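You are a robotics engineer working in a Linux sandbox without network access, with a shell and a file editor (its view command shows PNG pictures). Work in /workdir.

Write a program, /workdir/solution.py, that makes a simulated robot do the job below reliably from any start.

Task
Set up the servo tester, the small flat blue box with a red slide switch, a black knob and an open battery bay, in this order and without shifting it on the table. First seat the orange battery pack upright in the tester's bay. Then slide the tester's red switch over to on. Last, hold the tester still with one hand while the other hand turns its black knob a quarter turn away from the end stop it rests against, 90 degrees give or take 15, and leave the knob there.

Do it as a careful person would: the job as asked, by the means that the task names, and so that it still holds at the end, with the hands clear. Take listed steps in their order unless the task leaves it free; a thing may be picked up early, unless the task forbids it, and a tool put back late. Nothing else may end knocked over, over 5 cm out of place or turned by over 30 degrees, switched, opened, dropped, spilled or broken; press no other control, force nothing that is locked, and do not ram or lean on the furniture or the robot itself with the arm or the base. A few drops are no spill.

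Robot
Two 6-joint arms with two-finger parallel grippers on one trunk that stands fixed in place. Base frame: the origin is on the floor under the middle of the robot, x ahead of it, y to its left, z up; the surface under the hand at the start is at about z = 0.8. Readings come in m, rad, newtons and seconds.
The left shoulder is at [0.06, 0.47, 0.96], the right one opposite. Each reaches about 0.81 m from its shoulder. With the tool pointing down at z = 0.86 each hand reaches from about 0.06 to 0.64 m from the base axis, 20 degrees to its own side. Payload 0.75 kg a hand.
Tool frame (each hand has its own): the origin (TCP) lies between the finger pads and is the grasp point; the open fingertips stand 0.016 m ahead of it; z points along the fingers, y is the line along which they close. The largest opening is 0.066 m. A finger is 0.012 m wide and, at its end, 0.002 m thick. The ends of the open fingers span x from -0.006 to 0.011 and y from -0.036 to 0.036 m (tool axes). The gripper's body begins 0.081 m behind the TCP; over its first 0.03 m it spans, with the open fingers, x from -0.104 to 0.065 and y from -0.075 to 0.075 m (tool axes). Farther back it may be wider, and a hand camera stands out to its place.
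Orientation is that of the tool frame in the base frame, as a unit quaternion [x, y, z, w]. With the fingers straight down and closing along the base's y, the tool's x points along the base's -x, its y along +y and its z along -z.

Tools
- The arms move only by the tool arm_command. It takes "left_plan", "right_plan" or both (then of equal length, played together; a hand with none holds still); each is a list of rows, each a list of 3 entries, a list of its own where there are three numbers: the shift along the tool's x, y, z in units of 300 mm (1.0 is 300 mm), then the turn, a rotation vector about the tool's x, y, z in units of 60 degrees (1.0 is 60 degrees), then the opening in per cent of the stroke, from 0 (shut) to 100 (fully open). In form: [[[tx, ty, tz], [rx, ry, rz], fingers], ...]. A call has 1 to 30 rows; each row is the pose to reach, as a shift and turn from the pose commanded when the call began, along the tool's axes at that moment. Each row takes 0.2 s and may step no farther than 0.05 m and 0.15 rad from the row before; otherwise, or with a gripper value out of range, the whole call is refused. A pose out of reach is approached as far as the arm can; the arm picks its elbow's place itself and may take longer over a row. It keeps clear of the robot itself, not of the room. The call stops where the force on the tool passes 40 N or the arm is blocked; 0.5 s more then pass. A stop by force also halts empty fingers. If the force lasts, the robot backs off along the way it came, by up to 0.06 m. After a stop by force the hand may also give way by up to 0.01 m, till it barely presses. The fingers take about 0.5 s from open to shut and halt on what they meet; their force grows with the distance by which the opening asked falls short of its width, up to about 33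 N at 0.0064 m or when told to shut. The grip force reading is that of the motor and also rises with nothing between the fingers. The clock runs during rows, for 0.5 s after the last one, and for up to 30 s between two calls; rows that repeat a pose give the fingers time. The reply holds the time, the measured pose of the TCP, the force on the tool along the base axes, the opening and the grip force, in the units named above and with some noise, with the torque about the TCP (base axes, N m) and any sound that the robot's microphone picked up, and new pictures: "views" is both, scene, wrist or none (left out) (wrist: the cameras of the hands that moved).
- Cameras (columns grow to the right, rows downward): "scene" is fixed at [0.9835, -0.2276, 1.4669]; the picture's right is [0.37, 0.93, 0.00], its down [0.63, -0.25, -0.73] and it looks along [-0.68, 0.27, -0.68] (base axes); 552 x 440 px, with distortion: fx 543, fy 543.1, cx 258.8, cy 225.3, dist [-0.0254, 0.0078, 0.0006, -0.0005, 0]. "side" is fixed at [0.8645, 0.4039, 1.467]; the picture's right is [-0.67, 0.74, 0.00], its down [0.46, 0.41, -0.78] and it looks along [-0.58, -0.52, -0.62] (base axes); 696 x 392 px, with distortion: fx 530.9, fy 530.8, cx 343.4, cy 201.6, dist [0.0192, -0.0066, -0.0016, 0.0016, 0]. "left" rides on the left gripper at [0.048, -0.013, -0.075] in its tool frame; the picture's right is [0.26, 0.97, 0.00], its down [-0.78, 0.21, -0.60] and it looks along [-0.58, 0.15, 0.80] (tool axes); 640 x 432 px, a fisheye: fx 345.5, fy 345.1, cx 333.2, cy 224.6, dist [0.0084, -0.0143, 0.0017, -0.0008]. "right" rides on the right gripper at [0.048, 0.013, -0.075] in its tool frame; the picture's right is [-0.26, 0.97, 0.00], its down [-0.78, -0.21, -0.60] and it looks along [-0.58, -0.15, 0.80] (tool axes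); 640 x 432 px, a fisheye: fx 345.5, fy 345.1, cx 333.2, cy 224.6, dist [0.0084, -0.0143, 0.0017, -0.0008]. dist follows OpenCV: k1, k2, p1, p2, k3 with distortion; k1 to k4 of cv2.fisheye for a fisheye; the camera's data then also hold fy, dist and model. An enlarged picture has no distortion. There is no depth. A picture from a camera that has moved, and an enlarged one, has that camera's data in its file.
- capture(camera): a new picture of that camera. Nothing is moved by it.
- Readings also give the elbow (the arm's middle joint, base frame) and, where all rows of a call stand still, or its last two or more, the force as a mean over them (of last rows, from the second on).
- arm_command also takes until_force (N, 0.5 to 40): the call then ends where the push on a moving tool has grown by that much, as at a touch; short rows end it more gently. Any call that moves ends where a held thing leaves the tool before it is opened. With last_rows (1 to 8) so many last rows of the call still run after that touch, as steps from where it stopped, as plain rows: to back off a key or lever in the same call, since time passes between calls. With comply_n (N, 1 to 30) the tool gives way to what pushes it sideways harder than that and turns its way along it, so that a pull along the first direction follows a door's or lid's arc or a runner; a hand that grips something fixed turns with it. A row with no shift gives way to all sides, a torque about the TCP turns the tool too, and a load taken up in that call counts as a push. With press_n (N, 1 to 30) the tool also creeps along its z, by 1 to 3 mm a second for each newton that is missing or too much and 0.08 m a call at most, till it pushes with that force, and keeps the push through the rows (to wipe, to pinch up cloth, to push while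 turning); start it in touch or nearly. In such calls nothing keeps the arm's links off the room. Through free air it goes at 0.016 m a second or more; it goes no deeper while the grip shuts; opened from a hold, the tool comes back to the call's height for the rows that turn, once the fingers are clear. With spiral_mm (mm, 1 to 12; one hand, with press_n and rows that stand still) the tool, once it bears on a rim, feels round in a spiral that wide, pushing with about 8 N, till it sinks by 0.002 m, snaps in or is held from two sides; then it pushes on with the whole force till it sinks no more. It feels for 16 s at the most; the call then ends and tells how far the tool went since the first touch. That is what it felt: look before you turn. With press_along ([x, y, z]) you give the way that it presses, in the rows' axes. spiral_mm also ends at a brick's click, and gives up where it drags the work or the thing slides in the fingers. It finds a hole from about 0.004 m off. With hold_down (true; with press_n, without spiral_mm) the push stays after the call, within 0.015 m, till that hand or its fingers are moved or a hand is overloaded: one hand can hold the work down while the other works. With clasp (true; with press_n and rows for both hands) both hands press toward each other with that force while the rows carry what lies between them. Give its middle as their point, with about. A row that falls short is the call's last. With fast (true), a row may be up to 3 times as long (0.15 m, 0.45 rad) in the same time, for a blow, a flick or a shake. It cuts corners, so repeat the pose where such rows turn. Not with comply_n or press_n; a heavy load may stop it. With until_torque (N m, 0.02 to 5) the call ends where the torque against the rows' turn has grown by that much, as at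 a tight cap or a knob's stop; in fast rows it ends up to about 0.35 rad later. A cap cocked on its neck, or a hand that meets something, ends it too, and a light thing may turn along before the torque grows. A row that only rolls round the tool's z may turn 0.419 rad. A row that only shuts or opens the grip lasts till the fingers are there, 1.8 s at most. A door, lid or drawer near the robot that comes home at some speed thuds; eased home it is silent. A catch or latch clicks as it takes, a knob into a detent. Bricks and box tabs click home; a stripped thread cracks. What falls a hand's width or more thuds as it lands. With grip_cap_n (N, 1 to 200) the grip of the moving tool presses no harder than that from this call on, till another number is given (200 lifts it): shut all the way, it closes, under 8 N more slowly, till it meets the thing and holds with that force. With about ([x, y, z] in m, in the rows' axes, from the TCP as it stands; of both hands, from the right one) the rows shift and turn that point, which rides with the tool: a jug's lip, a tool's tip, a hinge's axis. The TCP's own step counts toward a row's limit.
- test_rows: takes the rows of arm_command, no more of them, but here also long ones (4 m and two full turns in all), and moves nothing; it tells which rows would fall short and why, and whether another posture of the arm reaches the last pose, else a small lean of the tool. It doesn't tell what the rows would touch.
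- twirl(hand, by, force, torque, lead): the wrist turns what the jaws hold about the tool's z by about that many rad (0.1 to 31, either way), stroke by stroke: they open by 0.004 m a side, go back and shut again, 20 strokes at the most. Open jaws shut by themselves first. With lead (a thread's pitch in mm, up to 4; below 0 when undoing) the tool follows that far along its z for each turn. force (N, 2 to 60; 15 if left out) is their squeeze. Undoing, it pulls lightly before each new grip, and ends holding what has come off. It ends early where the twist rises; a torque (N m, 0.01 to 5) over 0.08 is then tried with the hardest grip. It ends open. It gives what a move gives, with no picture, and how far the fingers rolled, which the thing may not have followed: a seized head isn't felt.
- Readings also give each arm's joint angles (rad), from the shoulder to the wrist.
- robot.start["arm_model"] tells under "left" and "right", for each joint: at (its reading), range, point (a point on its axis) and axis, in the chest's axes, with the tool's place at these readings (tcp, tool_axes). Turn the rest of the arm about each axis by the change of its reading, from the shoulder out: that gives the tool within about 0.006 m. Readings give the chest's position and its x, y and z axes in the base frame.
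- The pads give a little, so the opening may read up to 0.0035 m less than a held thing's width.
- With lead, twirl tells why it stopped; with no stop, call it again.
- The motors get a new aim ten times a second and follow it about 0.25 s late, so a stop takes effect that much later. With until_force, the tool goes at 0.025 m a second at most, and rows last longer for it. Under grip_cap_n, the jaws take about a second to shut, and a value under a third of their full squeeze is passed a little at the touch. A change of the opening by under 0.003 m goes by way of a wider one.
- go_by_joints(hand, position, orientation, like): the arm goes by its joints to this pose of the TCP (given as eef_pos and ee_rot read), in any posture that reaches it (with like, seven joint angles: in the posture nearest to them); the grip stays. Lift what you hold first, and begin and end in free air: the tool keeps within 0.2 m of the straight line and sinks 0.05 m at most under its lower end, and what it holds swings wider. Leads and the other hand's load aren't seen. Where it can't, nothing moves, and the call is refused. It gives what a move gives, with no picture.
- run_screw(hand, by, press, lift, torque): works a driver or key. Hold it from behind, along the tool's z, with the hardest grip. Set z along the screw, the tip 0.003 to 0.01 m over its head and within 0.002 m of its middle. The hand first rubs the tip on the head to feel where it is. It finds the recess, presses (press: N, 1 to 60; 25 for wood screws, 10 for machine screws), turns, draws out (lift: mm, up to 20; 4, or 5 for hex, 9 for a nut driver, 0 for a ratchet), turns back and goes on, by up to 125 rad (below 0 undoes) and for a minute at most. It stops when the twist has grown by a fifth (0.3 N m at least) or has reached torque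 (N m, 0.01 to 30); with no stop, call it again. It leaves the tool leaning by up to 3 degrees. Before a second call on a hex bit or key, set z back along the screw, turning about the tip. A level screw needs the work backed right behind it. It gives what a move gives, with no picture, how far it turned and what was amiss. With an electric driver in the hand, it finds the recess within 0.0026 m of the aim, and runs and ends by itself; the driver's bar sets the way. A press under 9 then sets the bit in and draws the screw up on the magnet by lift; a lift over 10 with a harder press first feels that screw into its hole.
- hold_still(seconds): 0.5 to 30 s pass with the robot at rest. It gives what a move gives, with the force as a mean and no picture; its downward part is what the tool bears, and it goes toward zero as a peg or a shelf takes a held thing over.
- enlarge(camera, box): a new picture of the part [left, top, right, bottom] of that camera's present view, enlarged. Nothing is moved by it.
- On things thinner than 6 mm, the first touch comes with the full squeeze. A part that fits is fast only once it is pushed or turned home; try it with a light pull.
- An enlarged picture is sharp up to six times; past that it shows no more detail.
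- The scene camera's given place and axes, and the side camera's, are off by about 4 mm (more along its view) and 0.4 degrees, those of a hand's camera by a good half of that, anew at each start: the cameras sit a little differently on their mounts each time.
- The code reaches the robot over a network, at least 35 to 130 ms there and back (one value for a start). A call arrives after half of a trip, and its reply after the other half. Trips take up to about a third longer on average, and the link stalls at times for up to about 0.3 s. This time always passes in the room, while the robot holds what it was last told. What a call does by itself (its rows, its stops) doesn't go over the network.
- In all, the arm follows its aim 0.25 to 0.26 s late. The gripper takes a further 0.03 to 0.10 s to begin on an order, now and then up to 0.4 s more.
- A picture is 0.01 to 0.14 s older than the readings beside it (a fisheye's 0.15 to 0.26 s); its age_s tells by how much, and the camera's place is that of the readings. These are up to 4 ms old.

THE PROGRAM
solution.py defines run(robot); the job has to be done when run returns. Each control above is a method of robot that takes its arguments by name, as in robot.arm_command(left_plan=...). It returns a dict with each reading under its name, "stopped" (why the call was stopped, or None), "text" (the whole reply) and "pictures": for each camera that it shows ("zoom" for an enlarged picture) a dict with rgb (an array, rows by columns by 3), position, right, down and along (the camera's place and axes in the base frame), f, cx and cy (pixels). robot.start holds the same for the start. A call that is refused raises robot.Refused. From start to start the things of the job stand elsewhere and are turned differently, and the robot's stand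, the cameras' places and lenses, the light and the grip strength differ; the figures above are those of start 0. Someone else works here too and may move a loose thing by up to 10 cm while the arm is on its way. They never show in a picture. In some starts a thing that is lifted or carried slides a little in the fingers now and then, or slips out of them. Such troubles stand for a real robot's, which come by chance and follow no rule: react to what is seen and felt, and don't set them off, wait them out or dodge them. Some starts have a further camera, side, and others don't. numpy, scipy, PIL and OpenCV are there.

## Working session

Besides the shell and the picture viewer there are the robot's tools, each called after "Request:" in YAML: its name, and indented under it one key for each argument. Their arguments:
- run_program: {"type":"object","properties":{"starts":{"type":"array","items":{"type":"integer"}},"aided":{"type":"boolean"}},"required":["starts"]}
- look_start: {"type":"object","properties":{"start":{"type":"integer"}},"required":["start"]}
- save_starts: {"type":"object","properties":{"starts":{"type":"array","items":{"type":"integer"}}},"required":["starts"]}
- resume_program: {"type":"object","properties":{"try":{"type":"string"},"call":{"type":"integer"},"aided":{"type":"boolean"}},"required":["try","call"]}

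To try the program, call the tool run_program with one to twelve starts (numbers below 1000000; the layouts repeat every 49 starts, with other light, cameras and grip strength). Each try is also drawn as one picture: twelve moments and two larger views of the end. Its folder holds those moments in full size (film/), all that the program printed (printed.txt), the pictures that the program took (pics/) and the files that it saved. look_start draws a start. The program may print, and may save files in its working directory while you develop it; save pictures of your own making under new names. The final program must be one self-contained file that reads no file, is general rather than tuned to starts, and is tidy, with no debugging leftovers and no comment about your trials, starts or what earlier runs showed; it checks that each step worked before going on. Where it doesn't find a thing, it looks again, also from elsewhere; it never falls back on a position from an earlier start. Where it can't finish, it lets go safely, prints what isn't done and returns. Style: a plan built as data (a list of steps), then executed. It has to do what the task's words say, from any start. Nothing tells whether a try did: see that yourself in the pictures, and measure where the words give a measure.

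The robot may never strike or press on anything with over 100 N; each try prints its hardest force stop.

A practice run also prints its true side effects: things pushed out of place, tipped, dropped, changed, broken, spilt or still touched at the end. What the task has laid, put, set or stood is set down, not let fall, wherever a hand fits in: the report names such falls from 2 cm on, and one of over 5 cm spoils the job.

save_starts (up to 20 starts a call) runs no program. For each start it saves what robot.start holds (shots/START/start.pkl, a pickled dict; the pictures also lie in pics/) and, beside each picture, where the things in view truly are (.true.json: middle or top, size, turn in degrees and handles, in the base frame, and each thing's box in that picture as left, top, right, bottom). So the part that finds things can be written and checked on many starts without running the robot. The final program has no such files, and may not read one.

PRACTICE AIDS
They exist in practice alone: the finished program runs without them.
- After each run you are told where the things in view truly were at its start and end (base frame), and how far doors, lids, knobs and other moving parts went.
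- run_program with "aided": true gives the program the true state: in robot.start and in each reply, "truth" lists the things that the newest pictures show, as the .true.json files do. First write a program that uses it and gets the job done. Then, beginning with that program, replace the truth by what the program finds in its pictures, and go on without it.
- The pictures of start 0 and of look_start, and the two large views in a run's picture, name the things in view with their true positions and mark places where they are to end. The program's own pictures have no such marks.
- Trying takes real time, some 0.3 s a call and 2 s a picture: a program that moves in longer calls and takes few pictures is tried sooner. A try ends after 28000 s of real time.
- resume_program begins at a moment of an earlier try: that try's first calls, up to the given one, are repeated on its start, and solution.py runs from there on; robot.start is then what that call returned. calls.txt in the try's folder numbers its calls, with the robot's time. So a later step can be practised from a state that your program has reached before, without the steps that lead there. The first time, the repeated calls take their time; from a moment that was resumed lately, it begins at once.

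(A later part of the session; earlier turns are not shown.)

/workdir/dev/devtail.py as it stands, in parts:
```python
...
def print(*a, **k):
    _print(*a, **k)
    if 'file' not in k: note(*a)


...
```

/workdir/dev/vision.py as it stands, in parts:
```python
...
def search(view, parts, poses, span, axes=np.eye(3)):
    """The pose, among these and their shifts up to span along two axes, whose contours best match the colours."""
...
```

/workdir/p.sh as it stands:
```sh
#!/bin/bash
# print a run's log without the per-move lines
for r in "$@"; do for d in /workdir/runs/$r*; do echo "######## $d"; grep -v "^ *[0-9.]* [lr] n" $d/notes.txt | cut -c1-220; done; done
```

Request:
run_program:
  starts: [2026,2032,2041,3008,3014,510,103,3020,3022,3024,3026,3028]
  aided: true

```text
start 2026: the program ran to its end; ended at 185 s after 98 calls; force stops 0; side effects: none; picture: runs/028_start2026/film.png
truly, at the start (base frame, m): battery pack middle [0.344, 0.122, 0.836], turned 100.0 degrees; servo tester bay top [0.497, -0.153, 0.822], turned 0.0 degrees; servo tester switch middle [0.489, -0.199, 0.825], slid to 0.0 (shut 0.0, open 0.012); servo tester middle [0.535, -0.175, 0.822], turned 0.0 degrees; servo tester knob middle [0.569, -0.193, 0.826], turned to -70.0 degrees (shut -70.0, open 70.0)
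truly, at the end (base frame, m): battery pack middle [0.497, -0.155, 0.858], turned 6.0 degrees; servo tester bay top [0.498, -0.155, 0.822], turned 1.0 degrees; servo tester switch middle [0.502, -0.201, 0.825], slid to 0.012 (shut 0.0, open 0.012); servo tester middle [0.536, -0.176, 0.822], turned 1.0 degrees; servo tester knob middle [0.57, -0.194, 0.826], turned to 19.0 degrees (shut -70.0, open 70.0); extension lead plug middle [0.536, -0.158, 0.825], turned 1.0 degrees
truly, parts that move: servo tester switch slides from 0 (shut) to 12 (open) mm: 0 at the start, 0 to 12 on the way, 12 at the end; servo tester knob turns from -70 (shut) to 70 (open) degrees: -70 at the start, -70 to 19 on the way, 19 at the end; servo tester bay contact slides from 0 (shut) to 2 (open) mm: -0 at the start, -0 to 2.1 on the way, 2 at the end; throttle knob turns from -60 (shut) to 60 (open) degrees: -60 at the start, -60 to -60 on the way, -60 at the end; port aileron turns from -18 (shut) to 18 (open) degrees: 0 at the start, 0 to 0 on the way, 0 at the end; thrust stand arming switch slides from 0 (shut) to 12 (open) mm: 0 at the start, 0 to 0 on the way, 0 at the end; second folding propeller half turns from 0 (shut) to 85 (open) degrees: -0 at the start, -0 to -0 on the way, -0 at the end
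All steps are done.
calls 98 pictures 38 clock 185.2

start 2032: the program ran to its end; ended at 201 s after 110 calls; force stops 0; side effects: none; picture: runs/028_start2032/film.png
truly, at the start (base frame, m): battery pack middle [0.442, 0.251, 0.836], turned -86.0 degrees; servo tester bay top [0.644, 0.08, 0.822], turned -121.0 degrees; servo tester switch middle [0.609, 0.111, 0.825], slid to 0.0 (shut 0.0, open 0.012); servo tester middle [0.606, 0.059, 0.822], turned -121.0 degrees; servo tester knob middle [0.573, 0.039, 0.826], turned to -70.0 degrees (shut -70.0, open 70.0)
truly, at the end (base frame, m): battery pack middle [0.645, 0.079, 0.858], turned -120.0 degrees; servo tester bay top [0.644, 0.08, 0.822], turned -121.0 degrees; servo tester switch middle [0.603, 0.1, 0.825], slid to 0.012 (shut 0.0, open 0.012); servo tester middle [0.606, 0.059, 0.822], turned -121.0 degrees; servo tester knob middle [0.573, 0.039, 0.826], turned to 20.8 degrees (shut -70.0, open 70.0)
truly, parts that move: servo tester switch slides from 0 (shut) to 12 (open) mm: 0 at the start, 0 to 12 on the way, 12 at the end; servo tester knob turns from -70 (shut) to 70 (open) degrees: -70 at the start, -70 to 20.8 on the way, 20.8 at the end; throttle knob turns from -60 (shut) to 60 (open) degrees: -60 at the start, -60 to -60 on the way, -60 at the end; thrust stand arming switch slides from 0 (shut) to 12 (open) mm: 0 at the start, 0 to 0 on the way, 0 at the end; servo tester bay contact slides from 0 (shut) to 2 (open) mm: -0 at the start, -0 to 2.1 on the way, 2 at the end
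All steps are done.
calls 110 pictures 43 clock 200.6

start 2041: the program ran to its end; ended at 210 s after 108 calls; force stops 0; side effects: none; picture: runs/028_start2041/film.png
truly, at the start (base frame, m): battery pack middle [0.326, 0.141, 0.836], turned -78.0 degrees; servo tester bay top [0.543, -0.051, 0.822], turned 98.0 degrees; servo tester switch middle [0.589, -0.052, 0.825], slid to 0.0 (shut 0.0, open 0.012); servo tester middle [0.559, -0.01, 0.822], turned 98.0 degrees; servo tester knob middle [0.572, 0.026, 0.826], turned to -70.0 degrees (shut -70.0, open 70.0); servo extension lead middle [0.673, 0.089, 0.831]; banana plug middle [0.694, -0.121, 0.803], turned 107.0 degrees
truly, at the end (base frame, m): battery pack middle [0.539, -0.052, 0.858], turned -80.0 degrees; servo tester bay top [0.54, -0.053, 0.822], turned 100.0 degrees; servo tester switch middle [0.585, -0.041, 0.825], slid to 0.012 (shut 0.0, open 0.012); servo tester middle [0.556, -0.012, 0.822], turned 100.0 degrees; servo tester knob middle [0.568, 0.025, 0.826], turned to 20.1 degrees (shut -70.0, open 70.0); extension lead plug middle [0.538, -0.015, 0.825], turned 100.0 degrees
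truly, parts that move: servo tester switch slides from 0 (shut) to 12 (open) mm: 0 at the start, 0 to 12 on the way, 12 at the end; servo tester knob turns from -70 (shut) to 70 (open) degrees: -70 at the start, -70 to 20.1 on the way, 20.1 at the end; servo tester bay contact slides from 0 (shut) to 2 (open) mm: -0 at the start, -0 to 2.1 on the way, 2 at the end; port aileron turns from -18 (shut) to 18 (open) degrees: 0 at the start, 0 to 0 on the way, 0 at the end; throttle knob turns from -60 (shut) to 60 (open) degrees: -60 at the start, -60 to -60 on the way, -60 at the end; thrust stand arming switch slides from 0 (shut) to 12 (open) mm: 0 at the start, 0 to 0 on the way, 0 at the end
All steps are done.
calls 108 pictures 43 clock 209.9

start 3008: the program ran to its end; ended at 193 s after 103 calls; force stops 0; side effects: none; picture: runs/028_start3008/film.png
truly, at the start (base frame, m): battery pack middle [0.349, 0.08, 0.836], turned -84.0 degrees; servo tester bay top [0.478, -0.024, 0.822], turned 121.0 degrees; servo tester switch middle [0.521, -0.007, 0.825], slid to 0.0 (shut 0.0, open 0.012); servo tester middle [0.477, 0.02, 0.822], turned 121.0 degrees; servo tester knob middle [0.475, 0.058, 0.826], turned to -70.0 degrees (shut -70.0, open 70.0); extension lead plug middle [0.462, 0.011, 0.825], turned 121.0 degrees; servo extension lead middle [0.649, -0.017, 0.808]; banana plug middle [0.694, -0.121, 0.803], turned 107.0 degrees
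truly, at the end (base frame, m): battery pack middle [0.477, -0.023, 0.858], turned -59.0 degrees; servo tester bay top [0.478, -0.024, 0.822], turned 121.0 degrees; servo tester switch middle [0.515, 0.003, 0.825], slid to 0.012 (shut 0.0, open 0.012); servo tester middle [0.477, 0.02, 0.822], turned 121.0 degrees; servo tester knob middle [0.475, 0.058, 0.826], turned to 21.4 degrees (shut -70.0, open 70.0); extension lead plug middle [0.462, 0.011, 0.825], turned 121.0 degrees
truly, parts that move: servo tester switch slides from 0 (shut) to 12 (open) mm: 0 at the start, 0 to 12 on the way, 12 at the end; servo tester knob turns from -70 (shut) to 70 (open) degrees: -70 at the start, -70 to 21.4 on the way, 21.4 at the end; throttle knob turns from -60 (shut) to 60 (open) degrees: -60 at the start, -60 to -60 on the way, -60 at the end; thrust stand arming switch slides from 0 (shut) to 12 (open) mm: 0 at the start, 0 to 0 on the way, 0 at the end; servo tester bay contact slides from 0 (shut) to 2 (open) mm: -0 at the start, -0 to -0 on the way, -0 at the end
All steps are done.
calls 103 pictures 40 clock 193.2

start 3014: the program ran to its end; ended at 182 s after 100 calls; force stops 0; side effects: none; picture: runs/028_start3014/film.png
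truly, at the start (base frame, m): battery pack middle [0.488, 0.135, 0.836], turned 28.0 degrees; servo tester bay top [0.418, -0.074, 0.822], turned -72.0 degrees; servo tester switch middle [0.372, -0.081, 0.825], slid to 0.0 (shut 0.0, open 0.012); servo tester middle [0.409, -0.117, 0.822], turned -72.0 degrees; servo tester knob middle [0.403, -0.155, 0.826], turned to -70.0 degrees (shut -70.0, open 70.0)
truly, at the end (base frame, m): battery pack middle [0.418, -0.073, 0.858], turned -73.0 degrees; servo tester bay top [0.417, -0.073, 0.822], turned -72.0 degrees; servo tester switch middle [0.375, -0.091, 0.825], slid to 0.012 (shut 0.0, open 0.012); servo tester middle [0.408, -0.116, 0.822], turned -72.0 degrees; servo tester knob middle [0.402, -0.154, 0.826], turned to 20.3 degrees (shut -70.0, open 70.0); extension lead plug middle [0.425, -0.11, 0.825], turned -72.0 degrees
truly, parts that move: servo tester switch slides from 0 (shut) to 12 (open) mm: 0 at the start, 0 to 12 on the way, 12 at the end; servo tester knob turns from -70 (shut) to 70 (open) degrees: -70 at the start, -70 to 20.3 on the way, 20.3 at the end; servo tester bay contact slides from 0 (shut) to 2 (open) mm: -0 at the start, -0 to 2.1 on the way, 2 at the end; throttle knob turns from -60 (shut) to 60 (open) degrees: -60 at the start, -60 to -60 on the way, -60 at the end; thrust stand arming switch slides from 0 (shut) to 12 (open) mm: 0 at the start, 0 to 0 on the way, 0 at the end
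All steps are done.
calls 100 pictures 39 clock 182.3

start 510: the program ran to its end; ended at 179 s after 95 calls; force stops 0; side effects: none; picture: runs/028_start510/film.png
truly, at the start (base frame, m): battery pack middle [0.382, 0.054, 0.836], turned 158.0 degrees; servo tester bay top [0.571, -0.118, 0.822], turned -96.0 degrees; servo tester switch middle [0.526, -0.106, 0.825], slid to 0.0 (shut 0.0, open 0.012); servo tester middle [0.545, -0.154, 0.822], turned -96.0 degrees; servo tester knob middle [0.524, -0.186, 0.826], turned to -70.0 degrees (shut -70.0, open 70.0)
truly, at the end (base frame, m): battery pack middle [0.572, -0.119, 0.858], turned 84.0 degrees; servo tester bay top [0.571, -0.118, 0.822], turned -96.0 degrees; servo tester switch middle [0.525, -0.118, 0.825], slid to 0.012 (shut 0.0, open 0.012); servo tester middle [0.545, -0.154, 0.822], turned -96.0 degrees; servo tester knob middle [0.524, -0.186, 0.826], turned to 19.4 degrees (shut -70.0, open 70.0); extension lead plug middle [0.563, -0.156, 0.825], turned -96.0 degrees
truly, parts that move: servo tester switch slides from 0 (shut) to 12 (open) mm: 0 at the start, 0 to 12 on the way, 12 at the end; servo tester knob turns from -70 (shut) to 70 (open) degrees: -70 at the start, -70 to 19.4 on the way, 19.4 at the end; servo tester bay contact slides from 0 (shut) to 2 (open) mm: -0 at the start, -0 to -0 on the way, -0 at the end; throttle knob turns from -60 (shut) to 60 (open) degrees: -60 at the start, -60 to -60 on the way, -60 at the end; thrust stand arming switch slides from 0 (shut) to 12 (open) mm: 0 at the start, 0 to 0 on the way, 0 at the end
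All steps are done.
calls 95 pictures 38 clock 178.5

start 103: the program ran to its end; ended at 195 s after 103 calls; force stops 0; side effects: none; picture: runs/028_start103/film.png
truly, at the start (base frame, m): battery pack middle [0.481, 0.264, 0.836], turned -61.0 degrees; servo tester bay top [0.426, 0.029, 0.822], turned 8.0 degrees; servo tester switch middle [0.425, -0.018, 0.825], slid to 0.0 (shut 0.0, open 0.012); servo tester middle [0.467, 0.013, 0.822], turned 8.0 degrees; servo tester knob middle [0.503, 0.0, 0.826], turned to -70.0 degrees (shut -70.0, open 70.0); extension lead plug middle [0.464, 0.031, 0.825], turned 8.0 degrees
truly, at the end (base frame, m): battery pack middle [0.426, 0.028, 0.858], turned 9.0 degrees; servo tester bay top [0.425, 0.03, 0.822], turned 9.0 degrees; servo tester switch middle [0.437, -0.015, 0.825], slid to 0.012 (shut 0.0, open 0.012); servo tester middle [0.466, 0.014, 0.822], turned 9.0 degrees; servo tester knob middle [0.503, 0.001, 0.826], turned to 21.7 degrees (shut -70.0, open 70.0); extension lead plug middle [0.463, 0.032, 0.825], turned 9.0 degrees
truly, parts that move: servo tester switch slides from 0 (shut) to 12 (open) mm: 0 at the start, 0 to 12 on the way, 12 at the end; servo tester knob turns from -70 (shut) to 70 (open) degrees: -70 at the start, -70 to 21.7 on the way, 21.7 at the end; servo tester bay contact slides from 0 (shut) to 2 (open) mm: -0 at the start, -0 to 2.1 on the way, 2 at the end; throttle knob turns from -60 (shut) to 60 (open) degrees: -60 at the start, -60 to -60 on the way, -60 at the end; thrust stand arming switch slides from 0 (shut) to 12 (open) mm: 0 at the start, 0 to 0 on the way, 0 at the end
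All steps are done.
calls 103 pictures 42 clock 194.7

start 3020: the program ran to its end; ended at 255 s after 132 calls; force stops 0; side effects: none; picture: runs/028_start3020/film.png
truly, at the start (base frame, m): battery pack middle [0.438, 0.192, 0.836], turned -103.0 degrees; servo tester bay top [0.505, 0.127, 0.822], turned -29.0 degrees; servo tester switch middle [0.475, 0.09, 0.825], slid to 0.0 (shut 0.0, open 0.012); servo tester middle [0.527, 0.089, 0.822], turned -29.0 degrees; servo tester knob middle [0.548, 0.057, 0.826], turned to -70.0 degrees (shut -70.0, open 70.0); extension lead plug middle [0.536, 0.105, 0.825], turned -29.0 degrees
truly, at the end (base frame, m): battery pack middle [0.504, 0.123, 0.858], turned -29.0 degrees; servo tester bay top [0.504, 0.125, 0.822], turned -27.0 degrees; servo tester switch middle [0.487, 0.082, 0.825], slid to 0.012 (shut 0.0, open 0.012); servo tester middle [0.528, 0.088, 0.822], turned -27.0 degrees; servo tester knob middle [0.55, 0.056, 0.826], turned to 20.8 degrees (shut -70.0, open 70.0); extension lead plug middle [0.536, 0.104, 0.825], turned -27.0 degrees; hex driver middle [0.653, -0.58, 0.804], turned 164.0 degrees
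truly, parts that move: servo tester switch slides from 0 (shut) to 12 (open) mm: 0 at the start, 0 to 12 on the way, 12 at the end; servo tester knob turns from -70 (shut) to 70 (open) degrees: -70 at the start, -70 to 20.8 on the way, 20.8 at the end; servo tester bay contact slides from 0 (shut) to 2 (open) mm: -0 at the start, -0 to 2.1 on the way, 2 at the end; throttle knob turns from -60 (shut) to 60 (open) degrees: -60 at the start, -60 to -60 on the way, -60 at the end; thrust stand arming switch slides from 0 (shut) to 12 (open) mm: 0 at the start, 0 to 0 on the way, 0 at the end; thrust stand guard lid turns from 0 (shut) to 105 (open) degrees: -0 at the start, -0 to -0 on the way, -0 at the end
While trying to turn the knob a quarter turn while holding the tester: the right hand does not get down to its place.
All steps are done.
calls 132 pictures 51 clock 254.9

start 3022: the program ran to its end; ended at 189 s after 103 calls; force stops 0; side effects: none; picture: runs/028_start3022/film.png
truly, at the start (base frame, m): battery pack middle [0.558, 0.159, 0.836], turned 141.0 degrees; servo tester bay top [0.42, 0.017, 0.822], turned -77.0 degrees; servo tester switch middle [0.373, 0.014, 0.825], slid to 0.0 (shut 0.0, open 0.012); servo tester middle [0.407, -0.025, 0.822], turned -77.0 degrees; servo tester knob middle [0.397, -0.062, 0.826], turned to -70.0 degrees (shut -70.0, open 70.0); servo extension lead middle [0.651, 0.009, 0.805]; banana plug middle [0.694, -0.121, 0.803], turned 107.0 degrees
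truly, at the end (base frame, m): battery pack middle [0.42, 0.015, 0.858], turned 102.0 degrees; servo tester bay top [0.42, 0.016, 0.822], turned -77.0 degrees; servo tester switch middle [0.376, 0.002, 0.825], slid to 0.012 (shut 0.0, open 0.012); servo tester middle [0.407, -0.026, 0.822], turned -77.0 degrees; servo tester knob middle [0.397, -0.063, 0.826], turned to 19.4 degrees (shut -70.0, open 70.0); extension lead plug middle [0.424, -0.022, 0.825], turned -77.0 degrees
truly, parts that move: servo tester switch slides from 0 (shut) to 12 (open) mm: 0 at the start, 0 to 12 on the way, 12 at the end; servo tester knob turns from -70 (shut) to 70 (open) degrees: -70 at the start, -70 to 19.4 on the way, 19.4 at the end; servo tester bay contact slides from 0 (shut) to 2 (open) mm: -0 at the start, -0 to -0 on the way, -0 at the end; throttle knob turns from -60 (shut) to 60 (open) degrees: -60 at the start, -60 to -60 on the way, -60 at the end; thrust stand arming switch slides from 0 (shut) to 12 (open) mm: 0 at the start, 0 to 0 on the way, 0 at the end; thrust stand guard lid turns from 0 (shut) to 105 (open) degrees: -0 at the start, -0 to -0 on the way, -0 at the end
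All steps are done.
calls 103 pictures 41 clock 188.8

start 3024: the program ran to its end; ended at 227 s after 125 calls; force stops 0; side effects: none; picture: runs/028_start3024/film.png
truly, at the start (base frame, m): battery pack middle [0.464, 0.214, 0.836], turned -90.0 degrees; servo tester bay top [0.438, -0.167, 0.822], turned 82.0 degrees; servo tester switch middle [0.482, -0.181, 0.825], slid to 0.0 (shut 0.0, open 0.012); servo tester middle [0.465, -0.132, 0.822], turned 82.0 degrees; servo tester knob middle [0.488, -0.101, 0.826], turned to -70.0 degrees (shut -70.0, open 70.0); servo extension lead middle [0.591, -0.027, 0.823]
truly, at the end (base frame, m): battery pack middle [0.439, -0.166, 0.858], turned -97.0 degrees; servo tester bay top [0.439, -0.166, 0.822], turned 83.0 degrees; servo tester switch middle [0.485, -0.168, 0.825], slid to 0.012 (shut 0.0, open 0.012); servo tester middle [0.466, -0.131, 0.822], turned 83.0 degrees; servo tester knob middle [0.488, -0.1, 0.826], turned to 20.5 degrees (shut -70.0, open 70.0); extension lead plug middle [0.448, -0.129, 0.825], turned 83.0 degrees
truly, parts that move: servo tester switch slides from 0 (shut) to 12 (open) mm: 0 at the start, 0 to 12 on the way, 12 at the end; servo tester knob turns from -70 (shut) to 70 (open) degrees: -70 at the start, -70 to 20.5 on the way, 20.5 at the end; servo tester bay contact slides from 0 (shut) to 2 (open) mm: -0 at the start, -0 to -0 on the way, -0 at the end; thrust stand arming switch slides from 0 (shut) to 12 (open) mm: 0 at the start, 0 to 0 on the way, 0 at the end; throttle knob turns from -60 (shut) to 60 (open) degrees: -60 at the start, -60 to -60 on the way, -60 at the end
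All steps are done.
calls 125 pictures 53 clock 226.9

start 3026: the program ran to its end; ended at 233 s after 117 calls; force stops 0; side effects: none; picture: runs/028_start3026/film.png
truly, at the start (base frame, m): battery pack middle [0.314, 0.077, 0.836], turned 93.0 degrees; servo tester bay top [0.535, 0.0, 0.822], turned -9.0 degrees; servo tester switch middle [0.52, -0.044, 0.825], slid to 0.0 (shut 0.0, open 0.012); servo tester middle [0.569, -0.028, 0.822], turned -9.0 degrees; servo tester knob middle [0.6, -0.051, 0.826], turned to -70.0 degrees (shut -70.0, open 70.0); extension lead plug middle [0.572, -0.01, 0.825], turned -9.0 degrees
truly, at the end (base frame, m): battery pack middle [0.535, 0.0, 0.858], turned 171.0 degrees; servo tester bay top [0.535, 0.0, 0.822], turned -9.0 degrees; servo tester switch middle [0.532, -0.046, 0.825], slid to 0.012 (shut 0.0, open 0.012); servo tester middle [0.569, -0.028, 0.822], turned -9.0 degrees; servo tester knob middle [0.6, -0.051, 0.826], turned to 21.5 degrees (shut -70.0, open 70.0); banana plug middle [0.694, -0.221, 0.803], turned 107.0 degrees
truly, parts that move: servo tester switch slides from 0 (shut) to 12 (open) mm: 0 at the start, 0 to 12 on the way, 12 at the end; servo tester knob turns from -70 (shut) to 70 (open) degrees: -70 at the start, -70 to 21.5 on the way, 21.5 at the end; thrust stand arming switch slides from 0 (shut) to 12 (open) mm: 0 at the start, 0 to 0 on the way, 0 at the end; throttle knob turns from -60 (shut) to 60 (open) degrees: -60 at the start, -60 to -60 on the way, -60 at the end; servo tester bay contact slides from 0 (shut) to 2 (open) mm: -0 at the start, -0 to -0 on the way, -0 at the end
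All steps are done.
calls 117 pictures 42 clock 232.4

start 3028: the program ran to its end; ended at 196 s after 109 calls; force stops 0; side effects: none; picture: runs/028_start3028/film.png
truly, at the start (base frame, m): battery pack middle [0.355, 0.116, 0.836], turned -14.0 degrees; servo tester bay top [0.485, -0.213, 0.822], turned -174.0 degrees; servo tester switch middle [0.488, -0.166, 0.825], slid to 0.0 (shut 0.0, open 0.012); servo tester middle [0.445, -0.195, 0.822], turned -174.0 degrees; servo tester knob middle [0.409, -0.181, 0.826], turned to -70.0 degrees (shut -70.0, open 70.0); extension lead plug middle [0.447, -0.213, 0.825], turned -174.0 degrees
truly, at the end (base frame, m): battery pack middle [0.483, -0.214, 0.858], turned 6.0 degrees; servo tester bay top [0.485, -0.213, 0.822], turned -174.0 degrees; servo tester switch middle [0.476, -0.168, 0.825], slid to 0.012 (shut 0.0, open 0.012); servo tester middle [0.445, -0.195, 0.822], turned -174.0 degrees; servo tester knob middle [0.409, -0.181, 0.826], turned to 18.7 degrees (shut -70.0, open 70.0); extension lead plug middle [0.447, -0.213, 0.825], turned -174.0 degrees
truly, parts that move: servo tester switch slides from 0 (shut) to 12 (open) mm: 0 at the start, 0 to 12 on the way, 12 at the end; servo tester knob turns from -70 (shut) to 70 (open) degrees: -70 at the start, -70 to 18.8 on the way, 18.7 at the end; servo tester bay contact slides from 0 (shut) to 2 (open) mm: -0 at the start, -0 to 2.1 on the way, 2 at the end; port aileron turns from -18 (shut) to 18 (open) degrees: 0 at the start, 0 to 0 on the way, 0 at the end; second folding propeller half turns from 0 (shut) to 85 (open) degrees: -0 at the start, -0 to -0 on the way, -0 at the end; throttle knob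 turns from -60 (shut) to 60 (open) degrees: -60 at the start, -60 to -60 on the way, -60 at the end; thrust stand arming switch slides from 0 (shut) to 12 (open) mm: 0 at the start, 0 to 0 on the way, 0 at the end
All steps are done.
calls 109 pictures 43 clock 195.7
```

```bash
cd /workdir; for d in runs/028*; do echo "## $(basename $d)"; grep -E "^track|^off|^lowered" $d/notes.txt | sed -E 's/tester \[\[.*\]\] \[([^|]*\|[^]]*)\].*/=> \1/' | cut -c1-200; done | grep -v "^lowered\|^off"; ./p.sh 028_start2041 028_start3020 | grep -E "^###|^==|TRUTH|cost|While|pushed|hold|turned|knob gr|lowered|pressed|inspect|!!" | cut -c1-170
```

```text
## 028_start103
track [77, 81, 58, 77, 56, 58, 67, 78, 55, 71, 91, 48, 143, 143, 148] [[33, 67], [55, 75], [60, 73]] => -0.6 0.3 -30.7 | 0.6 15.9 -0.7
track [160, 161, 160, 160, 160, 162] [[40, 68], [64, 79], [58, 70]] => -0.0 0.5 0.0 | 0.0 0.3 -1.0
## 028_start2026
track [159, 159, 158, 158, 159, 158] [[50, 61], [62, 73], [47, 65]] => -0.1 -0.3 -1.2 | -0.5 -2.4 -0.4
track [136, 133, 141, 136, 139, 136] [[45, 61], [59, 73], [37, 63]] => -0.1 -0.1 -0.3 | 0.0 0.1 -0.4
## 028_start2032
track [147, 145, 142, 148, 145, 143] [[50, 69], [28, 66], [70, 82]] => -0.7 0.6 -6.2 | -1.5 -0.0 -1.2
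track [144, 145, 152, 145, 152, 144] [[49, 67], [37, 66], [66, 82]] => -0.0 -0.4 -0.0 | -0.0 -0.0 0.5
## 028_start2041
track [137, 138, 137, 141, 141, 141] [[49, 54], [60, 73], [32, 64]] => -1.4 -1.6 -3.2 | 0.1 -1.4 0.1
track [126, 126, 125, 127, 128, 127] [[43, 54], [52, 71], [33, 62]] => 0.2 0.4 -0.6 | 0.1 0.1 -0.2
## 028_start3008
track [146, 146, 146, 146, 146, 146] [[34, 62], [58, 79], [54, 64]] => 1.4 0.7 -4.0 | -0.0 2.1 -1.9
track [135, 135, 135, 136, 136, 136] [[31, 62], [57, 78], [48, 62]] => 0.1 -0.2 -0.4 | -0.3 0.1 0.2
## 028_start3014
track [118, 121, 118, 118, 118, 132] [[45, 58], [42, 58], [45, 69]] => -4.0 -0.2 1.2 | -0.7 -0.7 0.5
track [127, 126, 128, 125, 125, 126] [[35, 58], [43, 54], [50, 69]] => 0.1 -0.1 0.0 | 0.6 -0.3 0.9
## 028_start3020
track [96, 95, 99, 97, 94, 97, 96, 96, 98, 96, 96, 65, 57, 64, 58, 50, 50, 48, 45, 46, 42] [[32, 53], [35, 58], [32, 43]] => 1.1 0.2 0.9 | 0.1 -0.2 -1.7
track [91, 85, 93, 92, 90, 93, 59, 91, 60, 55, 53, 55, 48, 53, 50, 44, 43, 43, 35, 35, 38] [[31, 54], [37, 57], [25, 45]] => 0.1 0.3 0.0 | -0.4 0.3 -0.2
## 028_start3022
track [127, 126, 126, 128, 126, 123] [[45, 62], [38, 66], [45, 65]] => 2.5 -0.8 1.4 | 0.2 0.3 1.9
track [116, 119, 119, 120, 118, 118, 117, 117, 118, 55, 61, 55, 58, 55, 58, 60, 59, 62, 60, 61, 62] [[41, 64], [36, 64], [43, 62]] => -0.1 -0.1 -0.1 | -0.1 0.1 -0.3
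## 028_start3024
track [98, 100, 91, 99, 100, 90, 99, 86, 89, 86, 88, 34, 45, 37, 37, 42, 39, 44, 37, 38, 35] [[51, 86], [17, 27], [32, 46]] => 1.9 -5.5 1.9 | -0.6 -0.0 4.4
track [92, 90, 87, 88, 92, 89, 91, 92, 88, 38, 41, 33, 35, 29, 35, 29, 41, 36, 35, 34, 37] [[46, 86], [22, 25], [24, 33]] => -0.2 -0.2 0.2 | 0.2 0.4 0.5
track [60, 60, 61, 60, 59, 61, 61, 60, 59, 49, 49, 49, 44, 40, 45, 42, 33, 37, 35, 37, 29] [[35, 54], [24, 43], [2, 14]] => -0.3 -0.8 0.1 | 0.1 0.2 -1.6
track [55, 54, 56, 57, 53, 54, 36, 55, 56, 37, 36, 35, 34, 34, 32, 32, 35, 30, 25, 29, 27] [[35, 54], [22, 40], [0, 5]] => -0.3 0.0 -0.5 | 0.0 0.1 0.1
## 028_start3026
track [146, 146, 146, 146, 146, 146] [[37, 57], [45, 58], [64, 74]] => -0.1 -0.7 1.0 | -0.2 0.1 0.0
track [124, 126, 124, 122, 127, 126] [[36, 57], [38, 56], [53, 70]] => 0.4 0.3 -0.2 | -0.0 -0.3 -0.7
## 028_start3028
track [156, 156, 156, 156, 156, 156] [[60, 83], [59, 85], [37, 54]] => -0.4 -0.4 1.9 | 0.1 -0.1 0.6
track [150, 150, 154, 149, 151, 151] [[62, 83], [62, 85], [30, 53]] => 0.0 0.0 0.1 | -0.2 0.1 -0.2
## 028_start510
track [86, 86, 85, 76, 76, 46, 82, 81, 29, 157, 155, 64] [[56, 90], [32, 62], [69, 84]] => -0.1 -1.5 -25.8 | -8.2 0.4 -0.5
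track [118, 117, 112, 119, 121, 124, 115, 118, 117, 55, 51, 53, 43, 46, 49, 40, 40, 41, 34, 36, 34] [[47, 90], [29, 48], [48, 67]] => 0.2 -0.0 0.1 | 0.1 -0.1 1.2
######## /workdir/runs/028_start2041
== find the tester and the battery pack
inspect [[326, 347], [325, 360]] [0.0 -0.0 -0.0 | 0.0 0.0 0.0]
   TRUTH ry pack ([0.326, 0.141, 0.836], -78.0, 0);  switch 0.0;  tester ([0.559, -0.01, 0.822], 98.0, 0); er knob -70.0
== seat the battery pack in the bay
carry cost 3.3 r tilt54 bank -0 bend0.96 lift1.09 > r tilt54 bank -0 bend0.70 lift1.18 width 0.022 at 6 seat
lowered [0.5 -0.4 -0.1 | 0.0 -0.0 -0.2] [-0.4  0.1  0.4]
lowered [0.1 -0.8 0.7 | 0.2 0.2 0.0] [-0.8  0.5 -0.3]
pressed [0.4 1.0 -0.5 | 0.2 -0.2 0.2]
inspect [[312, 335], [313, 350]] [0.0 -0.0 -0.0 | 0.0 0.0 0.0]
   TRUTH ry pack ([0.542, -0.05, 0.858], -82.0, 0);  switch 0.0;  tester ([0.559, -0.01, 0.822], 98.0, 0); er knob -70.0
== slide the switch to on
slide cost 1.3 r tilt52 bank 43 bend0.84 lift1.16 0 z [ 0.74 -0.28 -0.62] tips [[-57.0, -29.0, 27.0], [-57.0, -29.0, 27.0]] room 15
   pushed [ 3.3 -1.2 -2.5]
   pushed [ 6.  -1.7  1.5]
   pushed [ 9.4 -0.9  3.2]
   pushed [13.4  0.2 -0.6]
   pushed [15.  -1.1 -2. ]
   pushed [15.4 -0.6  0.8]
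inspect [[313, 335], [296, 348]] [0.4 -0.2 -0.0 | 0.0 0.0 0.3]
   TRUTH ry pack ([0.542, -0.05, 0.858], -81.0, 0);  switch 0.012;  tester ([0.559, -0.01, 0.822], 98.0, 0); er knob -70.0
== turn the knob a quarter turn while holding the tester
turn cost 3.1 l tilt45 bank -8 bend0.96 lift1.05 -45 hold r tilt40 bank 24 bend0.82 lift1.11 [-55. -35.  24.]
holding [-63.7 -31.6 36.3 | 91.0 106.3 -0.2] [-63.2 -31.5 38.3 | 90.8 106.6 -0.4]
knob gripped 0.0229 [0.7 0.7 2.8] bend 0.89
inspect [[169, 220], [65, 111]] [-0.8 1.9 -0.0 | 0.0 0.0 0.4]
turned 48.55262880530165 holder [2.3 -1.3 0.7 | 0.0 0.3 0.4]
   TRUTH ry pack ([0.54, -0.051, 0.858], -81.0, 0);  switch 0.012;  tester ([0.557, -0.011, 0.822], 99.0, 0); er knob -22.2
knob gripped 0.0231 [0.3 0.7 1.5] bend 0.90
inspect [[170, 219], [62, 112]] [-0.5 1.7 0.0 | 0.0 0.0 1.0]
turned 90.27486212872117 holder [2.8 -1.2 0.6 | 0.0 0.4 0.3]
   TRUTH ry pack ([0.54, -0.052, 0.858], -80.0, 0);  switch 0.012;  tester ([0.556, -0.011, 0.822], 100.0, 0); er knob 20.1
inspect [[311, 334], [270, 338]] [-0.0 0.1 -0.0 | -0.0 0.0 -0.1]
   TRUTH ry pack ([0.539, -0.052, 0.858], -80.0, 0);  switch 0.012;  tester ([0.556, -0.012, 0.822], 100.0, 0); er knob 20.1
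######## /workdir/runs/028_start3020
== find the tester and the battery pack
inspect [[326, 355], [284, 346]] [0.0 0.0 -0.0 | 0.0 0.0 -0.0]
   TRUTH ry pack ([0.438, 0.192, 0.836], -103.0, 0);  switch 0.0;  tester ([0.527, 0.089, 0.822], -29.0, 0); er knob -70.0
== seat the battery pack in the bay
carry cost 0.4 l tilt12 bank -0 bend1.41 lift0.68 > l tilt12 bank  0 bend0.99 lift0.87 width 0.022 at 6 seat
lowered [0.3 -0.7 0.5 | -0.1 0.1 0.0] [-0.5 -0.5 -0.6]
lowered [-0.8 -0.2 -0.8 | 0.1 -0.0 0.2] [ 0.4 -0.5  0.9]
pressed [-0.3 0.1 -0.2 | 0.1 -0.1 -0.3]
inspect [[312, 339], [264, 331]] [0.0 -0.0 -0.0 | 0.0 -0.0 -0.0]
   TRUTH ry pack ([0.505, 0.125, 0.858], -30.0, 0);  switch 0.0;  tester ([0.527, 0.089, 0.822], -29.0, 0); er knob -70.0
== slide the switch to on
slide cost 0.2 l tilt16 bank  8 bend1.20 lift0.83 0 z [ 0.26  0.09 -0.96] tips [[-61.0, -23.0, 24.0], [-61.0, -23.0, 24.0]] room 13
   pushed [3.9 1.2 0. ]
   pushed [ 8.1 -0.2 -0.2]
   pushed [12.4  0.1  1.1]
   pushed [15.3  0.5 -0.4]
   pushed [18.1 -0.5  1.7]
inspect [[305, 339], [261, 330]] [3.1 -0.2 -0.0 | 0.0 0.0 1.4]
   TRUTH ry pack ([0.506, 0.123, 0.858], -29.0, 0);  switch 0.012;  tester ([0.53, 0.087, 0.822], -28.0, 0); er knob -70.0
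== turn the knob a quarter turn while holding the tester
turn cost 3.6 r tilt48 bank  0 bend0.66 lift1.22 -30 hold l tilt40 bank-24 bend0.89 lift1.08 [62. 37. 24.]
holding [57.0 45.3 34.7 | 0.7 146.1 -34.9] [56.9 44.1 38.3 | 2.1 145.9 -34.7]
While trying to turn the knob a quarter turn while holding the tester: the right hand does not get down to its place.
   TRUTH ry pack ([0.505, 0.123, 0.858], -29.0, 0);  switch 0.012;  tester ([0.529, 0.088, 0.822], -28.0, 0); er knob -70.0
== recover
inspect [[308, 340], [267, 330]] [0.0 0.0 -0.0 | -0.0 0.0 -0.0]
   TRUTH ry pack ([0.505, 0.123, 0.858], -29.0, 0);  switch 0.012;  tester ([0.528, 0.088, 0.822], -28.0, 0); er knob -70.0
== turn the knob a quarter turn while holding the tester
turn cost 4.4 r tilt49 bank -8 bend0.58 lift1.26 -45 hold l tilt48 bank-47 bend0.77 lift1.18 [53. 38. 23.]
holding [47.3 50.3 29.8 | -30.8 147.7 -62.5] [49.0 49.9 34.3 | -30.1 147.4 -62.3]
knob gripped 0.023 [-0.5  1.8  2.1] bend 0.64
inspect [[187, 216], [145, 164]] [-0.2 -0.2 0.0 | -0.0 0.0 0.2]
turned 47.40239186906338 holder [2.5 4.0 2.1 | -0.2 0.3 -0.7]
   TRUTH ry pack ([0.504, 0.123, 0.858], -29.0, 0);  switch 0.012;  tester ([0.528, 0.088, 0.822], -27.0, 0); er knob -22.6
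knob gripped 0.0238 [-0.9  0.3  0.5] bend 0.65
inspect [[190, 212], [148, 170]] [-0.2 -0.1 0.0 | -0.0 0.0 -0.1]
turned 92.03747303585045 holder [2.7 3.9 2.3 | -0.3 0.4 -0.6]
   TRUTH ry pack ([0.504, 0.123, 0.858], -29.0, 0);  switch 0.012;  tester ([0.528, 0.088, 0.822], -27.0, 0); er knob 20.8
inspect [[309, 340], [267, 330]] [-0.0 -0.0 -0.0 | -0.0 0.0 -0.0]
   TRUTH ry pack ([0.504, 0.123, 0.858], -29.0, 0);  switch 0.012;  tester ([0.528, 0.088, 0.822], -27.0, 0); er knob 20.8
```

```bash
cd /workdir/dev; cat > shifts.py <<'E'
import sys,glob,re,numpy as np
rows=[]
for d in sorted(sum([glob.glob(f'/workdir/runs/{r}*') for r in sys.argv[1:]],[])):
    ph=None; S={'seat':np.zeros(3),'slide':np.zeros(3),'turn':np.zeros(3)}; cost=''; pushes=[]; T=[]
    for l in open(d+'/notes.txt'):
        if l.startswith('== ') and l.split()[1] in S: ph=l.split()[1]
        if l.startswith('inspect') and ph:
            v=np.array(re.findall(r'-?\d+\.\d',l[l.rindex('['):]),float); S[ph]+=v[[0,1,5]]
        if l.startswith('turn cost'): cost=l[5:].strip()
        if 'pushed' in l: pushes.append(re.findall(r'-?\d+\.\d?',l)[0])
        if 'heard: click' in l and ph=='slide': pushes.append('c')
        m=re.search(r'tester \(\[([-\d.]+), ([-\d.]+), [\d.]+\], ([-\d.]+)',l)
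        if m: T.append(np.array(m.groups(),float))
    tot=T[-1]-T[0]
    rows.append([np.hypot(*S[k][:2]) for k in S]+[np.hypot(*tot[:2])*1e3,abs((tot[2]+180)%360-180)])
    if max(rows[-1][:4])>1.7: print(d[14:],' '.join('%s %.1f/%.1f'%(k,np.hypot(*S[k][:2]),S[k][2]) for k in S),'true %.1f/%.0f'%tuple(rows[-1][3:]),'|',' '.join(pushes) if rows[-1][1]>1.2 else '','|',cost if rows[-1][2]>1.2 else '')
print(len(rows),np.percentile(rows,[50,75,90,100],axis=0).round(1))
E
python3 shifts.py 023 024 026 027 028 | cut -c1-250; sed -n '/== slide/,/== turn/p' ../runs/028_start3020/notes.txt | cut -c1-150
```

```text
023_start205 seat 2.2/-1.0 slide 0.0/0.0 turn 1.7/-0.5 true 1.0/2 |  | cost 1.2 r tilt 9 bank  8 bend1.00 lift0.93 -90 hold l tilt40 bank-24 bend1.05 lift0.99 [-54. -16.  24.]
023_start308 seat 0.1/0.0 slide 0.0/0.0 turn 1.7/0.2 true 1.4/0 |  | cost 2.1 r tilt40 bank  0 bend0.83 lift1.10 -45 hold l tilt40 bank-13 bend1.29 lift0.86 [-54. -26.  24.]
023_start359 seat 0.0/0.0 slide 0.0/0.0 turn 2.2/-1.2 true 2.2/2 |  | cost 1.2 r tilt24 bank  0 bend1.22 lift0.84 -90 hold l tilt40 bank-24 bend1.18 lift0.92 [-54. -25.  24.]
023_start560 seat 0.0/0.0 slide 1.0/0.4 turn 2.1/0.2 true 1.4/0 |  | cost 2.1 r tilt32 bank  0 bend0.81 lift1.08 -45 hold l tilt40 bank-13 bend1.20 lift0.91 [-54. -19.  24.]
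024_start490031 seat 0.0/0.0 slide 0.1/0.0 turn 1.7/0.5 true 1.0/0 |  | cost 3.3 r tilt48 bank  0 bend0.62 lift1.25 -45 hold l tilt40 bank-24 bend0.89 lift1.07 [62. 37. 24.]
024_start980033 seat 0.0/0.0 slide 1.7/0.8 turn 0.9/-0.6 true 1.4/0 | 5.2 9.5 c 15.2 16.3 | 
026_start2009 seat 0.0/0.0 slide 0.2/0.1 turn 1.3/1.7 true 2.0/2 |  | cost 5.9 r tilt56 bank  0 bend0.61 lift1.29 -22 hold l tilt54 bank-53 bend0.65 lift1.26 [44. 38. 23.]
026_start2019 seat 0.0/0.0 slide 3.1/1.5 turn 1.9/-1.8 true 1.0/1 | 3.8 9. 13.6 c 16.3 17.7 | cost 5.4 r tilt40 bank  0 bend0.80 lift1.12 -30 hold l tilt48 bank 47 bend0.87 lift1.08 [-58.  34.  49.]
026_start2020 seat 0.3/0.0 slide 0.0/0.0 turn 2.7/2.3 true 2.8/2 |  | cost 4.6 r tilt16 bank 16 bend0.83 lift1.03 -45 hold l tilt54 bank-31 bend0.77 lift1.21 [ 55. -37.  25.]
026_start2022 seat 0.0/0.0 slide 0.0/0.0 turn 2.0/1.6 true 2.2/2 |  | cost 4.6 r tilt 9 bank  8 bend0.68 lift1.10 -45 hold l tilt54 bank-31 bend0.64 lift1.27 [ 55. -38.  25.]
026_start2037 seat 0.0/0.0 slide 1.0/0.6 turn 0.8/2.3 true 2.2/3 |  | 
027_start2041 seat 0.0/0.0 slide 0.0/0.0 turn 0.0/0.0 true 2.0/1 |  | 
027_start3000 seat 0.0/0.0 slide 0.2/0.1 turn 2.4/1.9 true 2.2/2 |  | cost 4.8 r tilt16 bank 16 bend0.85 lift1.02 -45 hold l tilt60 bank 34 bend0.69 lift1.28 [ 57. -36.  25.]
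027_start3006 seat 0.0/0.0 slide 2.5/1.3 turn 0.8/0.5 true 3.0/2 | 3.5 8.2 12.7 c 16.4 17.8 | 
028_start2041 seat 0.0/0.0 slide 0.4/0.3 turn 3.9/1.3 true 3.6/2 |  | cost 3.1 l tilt45 bank -8 bend0.96 lift1.05 -45 hold r tilt40 bank 24 bend0.82 lift1.11 [-55. -35.  24.]
028_start3020 seat 0.0/0.0 slide 3.1/1.4 turn 0.5/0.1 true 1.4/2 | 3.9 8.1 12.4 c 15.3 18.1 | 
60 [[0.  0.  0.7 1.  0. ]
 [0.  0.4 1.1 1.4 1. ]
 [0.1 1.  1.9 2.2 2. ]
 [2.2 3.1 3.9 3.6 3. ]]
== slide the switch to on
slide cost 0.2 l tilt16 bank  8 bend1.20 lift0.83 0 z [ 0.26  0.09 -0.96] tips [[-61.0, -23.0, 24.0], [-61.0, -23.0, 24.0]] room 13
    72.1 l n18 way -+++-- miss [ 1 -2 -1 -6  5  4] mm [-0.8  0.1  1.2] terms [[-1, 3], [24, 19], [7, 9], [-4, 3], [1, 3], [2, 3]]
sight left ['0.67', '0.67'] [154 209] [ 0.1 -0.  -0.2 -0.   0.1 -0. ] surprise 0 sd [0.3 0.4 0.4] pack [0.0 0.0 0.0 | -0.0 -0.0 0.0]
    75.5 l n10 way -+++-- miss [2 0 1 3 2 5] mm [ 0.6  1.4 -0. ] terms [[-1, 3], [23, 19], [8, 9], [-2, 3], [2, 3], [6, 3]]
sight left ['0.48', '0.48'] [56 97] [-0.3 -0.8 -0.1  0.   0.   0. ] surprise 2 sd [0.3 0.3 0.3] pack [0.0 0.0 0.0 | -0.0 -0.0 0.0]
    77.8 l n 5 way 0+++-- miss [ 1  0  1 -1 -3 -4] mm [ 0.2 -0.1 -0.1] terms [[-1, 3], [23, 19], [8, 9], [-3, 3], [1, 3], [4, 3]]
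    80.0 l n 5 way 0+++-- miss [ 1  3 -6  6  6 -9] mm [1.5 0.7 0.2] terms [[-1, 3], [24, 19], [6, 9], [0, 3], [4, 3], [0, 3]]
    81.8 l n 3 way --+--+ miss [ 1  3 -3 -3 -1  2] mm [ 0.5 -0.5 -0.7] terms [[-1, 3], [25, 19], [6, 9], [-1, 3], [3, 3], [1, 3]]
    83.6 l n 3 way ++-0++ miss [ 2 -2  4  1 -4 -2] mm [0.5 1.1 0. ] terms [[-1, 3], [25, 19], [6, 9], [-1, 3], [3, 3], [1, 3]]
controls None []
   pushed [3.9 1.2 0. ]
    85.7 l n 4 way 0+--++ miss [-1  2 -4  1  4 -4] mm [ 0.1 -0.3 -0.2] terms [[-1, 3], [25, 19], [6, 9], [-1, 3], [3, 3], [1, 3]]
controls None []
   pushed [ 8.1 -0.2 -0.2]
    88.0 l n 4 way ++--++ miss [ 0 -1 -2  2  3 -5] mm [ 0.3 -0.   1.1] terms [[-1, 3], [25, 19], [6, 9], [-1, 3], [3, 3], [1, 3]]
controls None []
   pushed [12.4  0.1  1.1]
   TEXT ['heard: click']
    90.1 l n 4 way ++--++ miss [ 0  1 -1 -1  7  2] mm [-0.7  0.9 -0.4] terms [[-1, 3], [25, 19], [6, 9], [-1, 3], [3, 3], [1, 3]]
controls None []
   pushed [15.3  0.5 -0.4]
    92.2 l n 3 way 00-0-- miss [ 0 -1 -4  0  0  1] mm [ 0.9 -1.1  1.7] terms [[-1, 3], [25, 19], [6, 9], [-1, 3], [3, 3], [1, 3]]
controls None []
   pushed [18.1 -0.5  1.7]
    94.1 l n 3 way --++-- miss [ 0  3 -2  1 -2 -2] mm [ 0.5 -0.1 -1. ] terms [[-1, 3], [25, 19], [5, 9], [-1, 3], [3, 3], [0, 3]]
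    99.0 l n14 way ----++ miss [ 0  1 -4  2  3  2] mm [ 0.4 -0.1  0.5] terms [[-1, 3], [26, 20], [3, 9], [0, 3], [5, 3], [2, 3]]
   104.0 l n18 way +-+-++ miss [-5  4  1  4 -3 -7] mm [ 0.1 -0.9 -1.5] terms [[-2, 4], [28, 20], [4, 9], [4, 3], [2, 3], [-4, 3]]
inspect [[305, 339], [261, 330]] [3.1 -0.2 -0.0 | 0.0 0.0 1.4]
seated? [[40, 48], [37, 48]] [0.6 -1.3 -0.1 | 0.4 -0.6 -0.8]
controls 11.9 [159.6 160.8]
   TRUTH ry pack ([0.506, 0.123, 0.858], -29.0, 0);  switch 0.012;  tester ([0.53, 0.087, 0.822], -28.0, 0); er knob -70.0
== turn the knob a quarter turn while holding the tester
```

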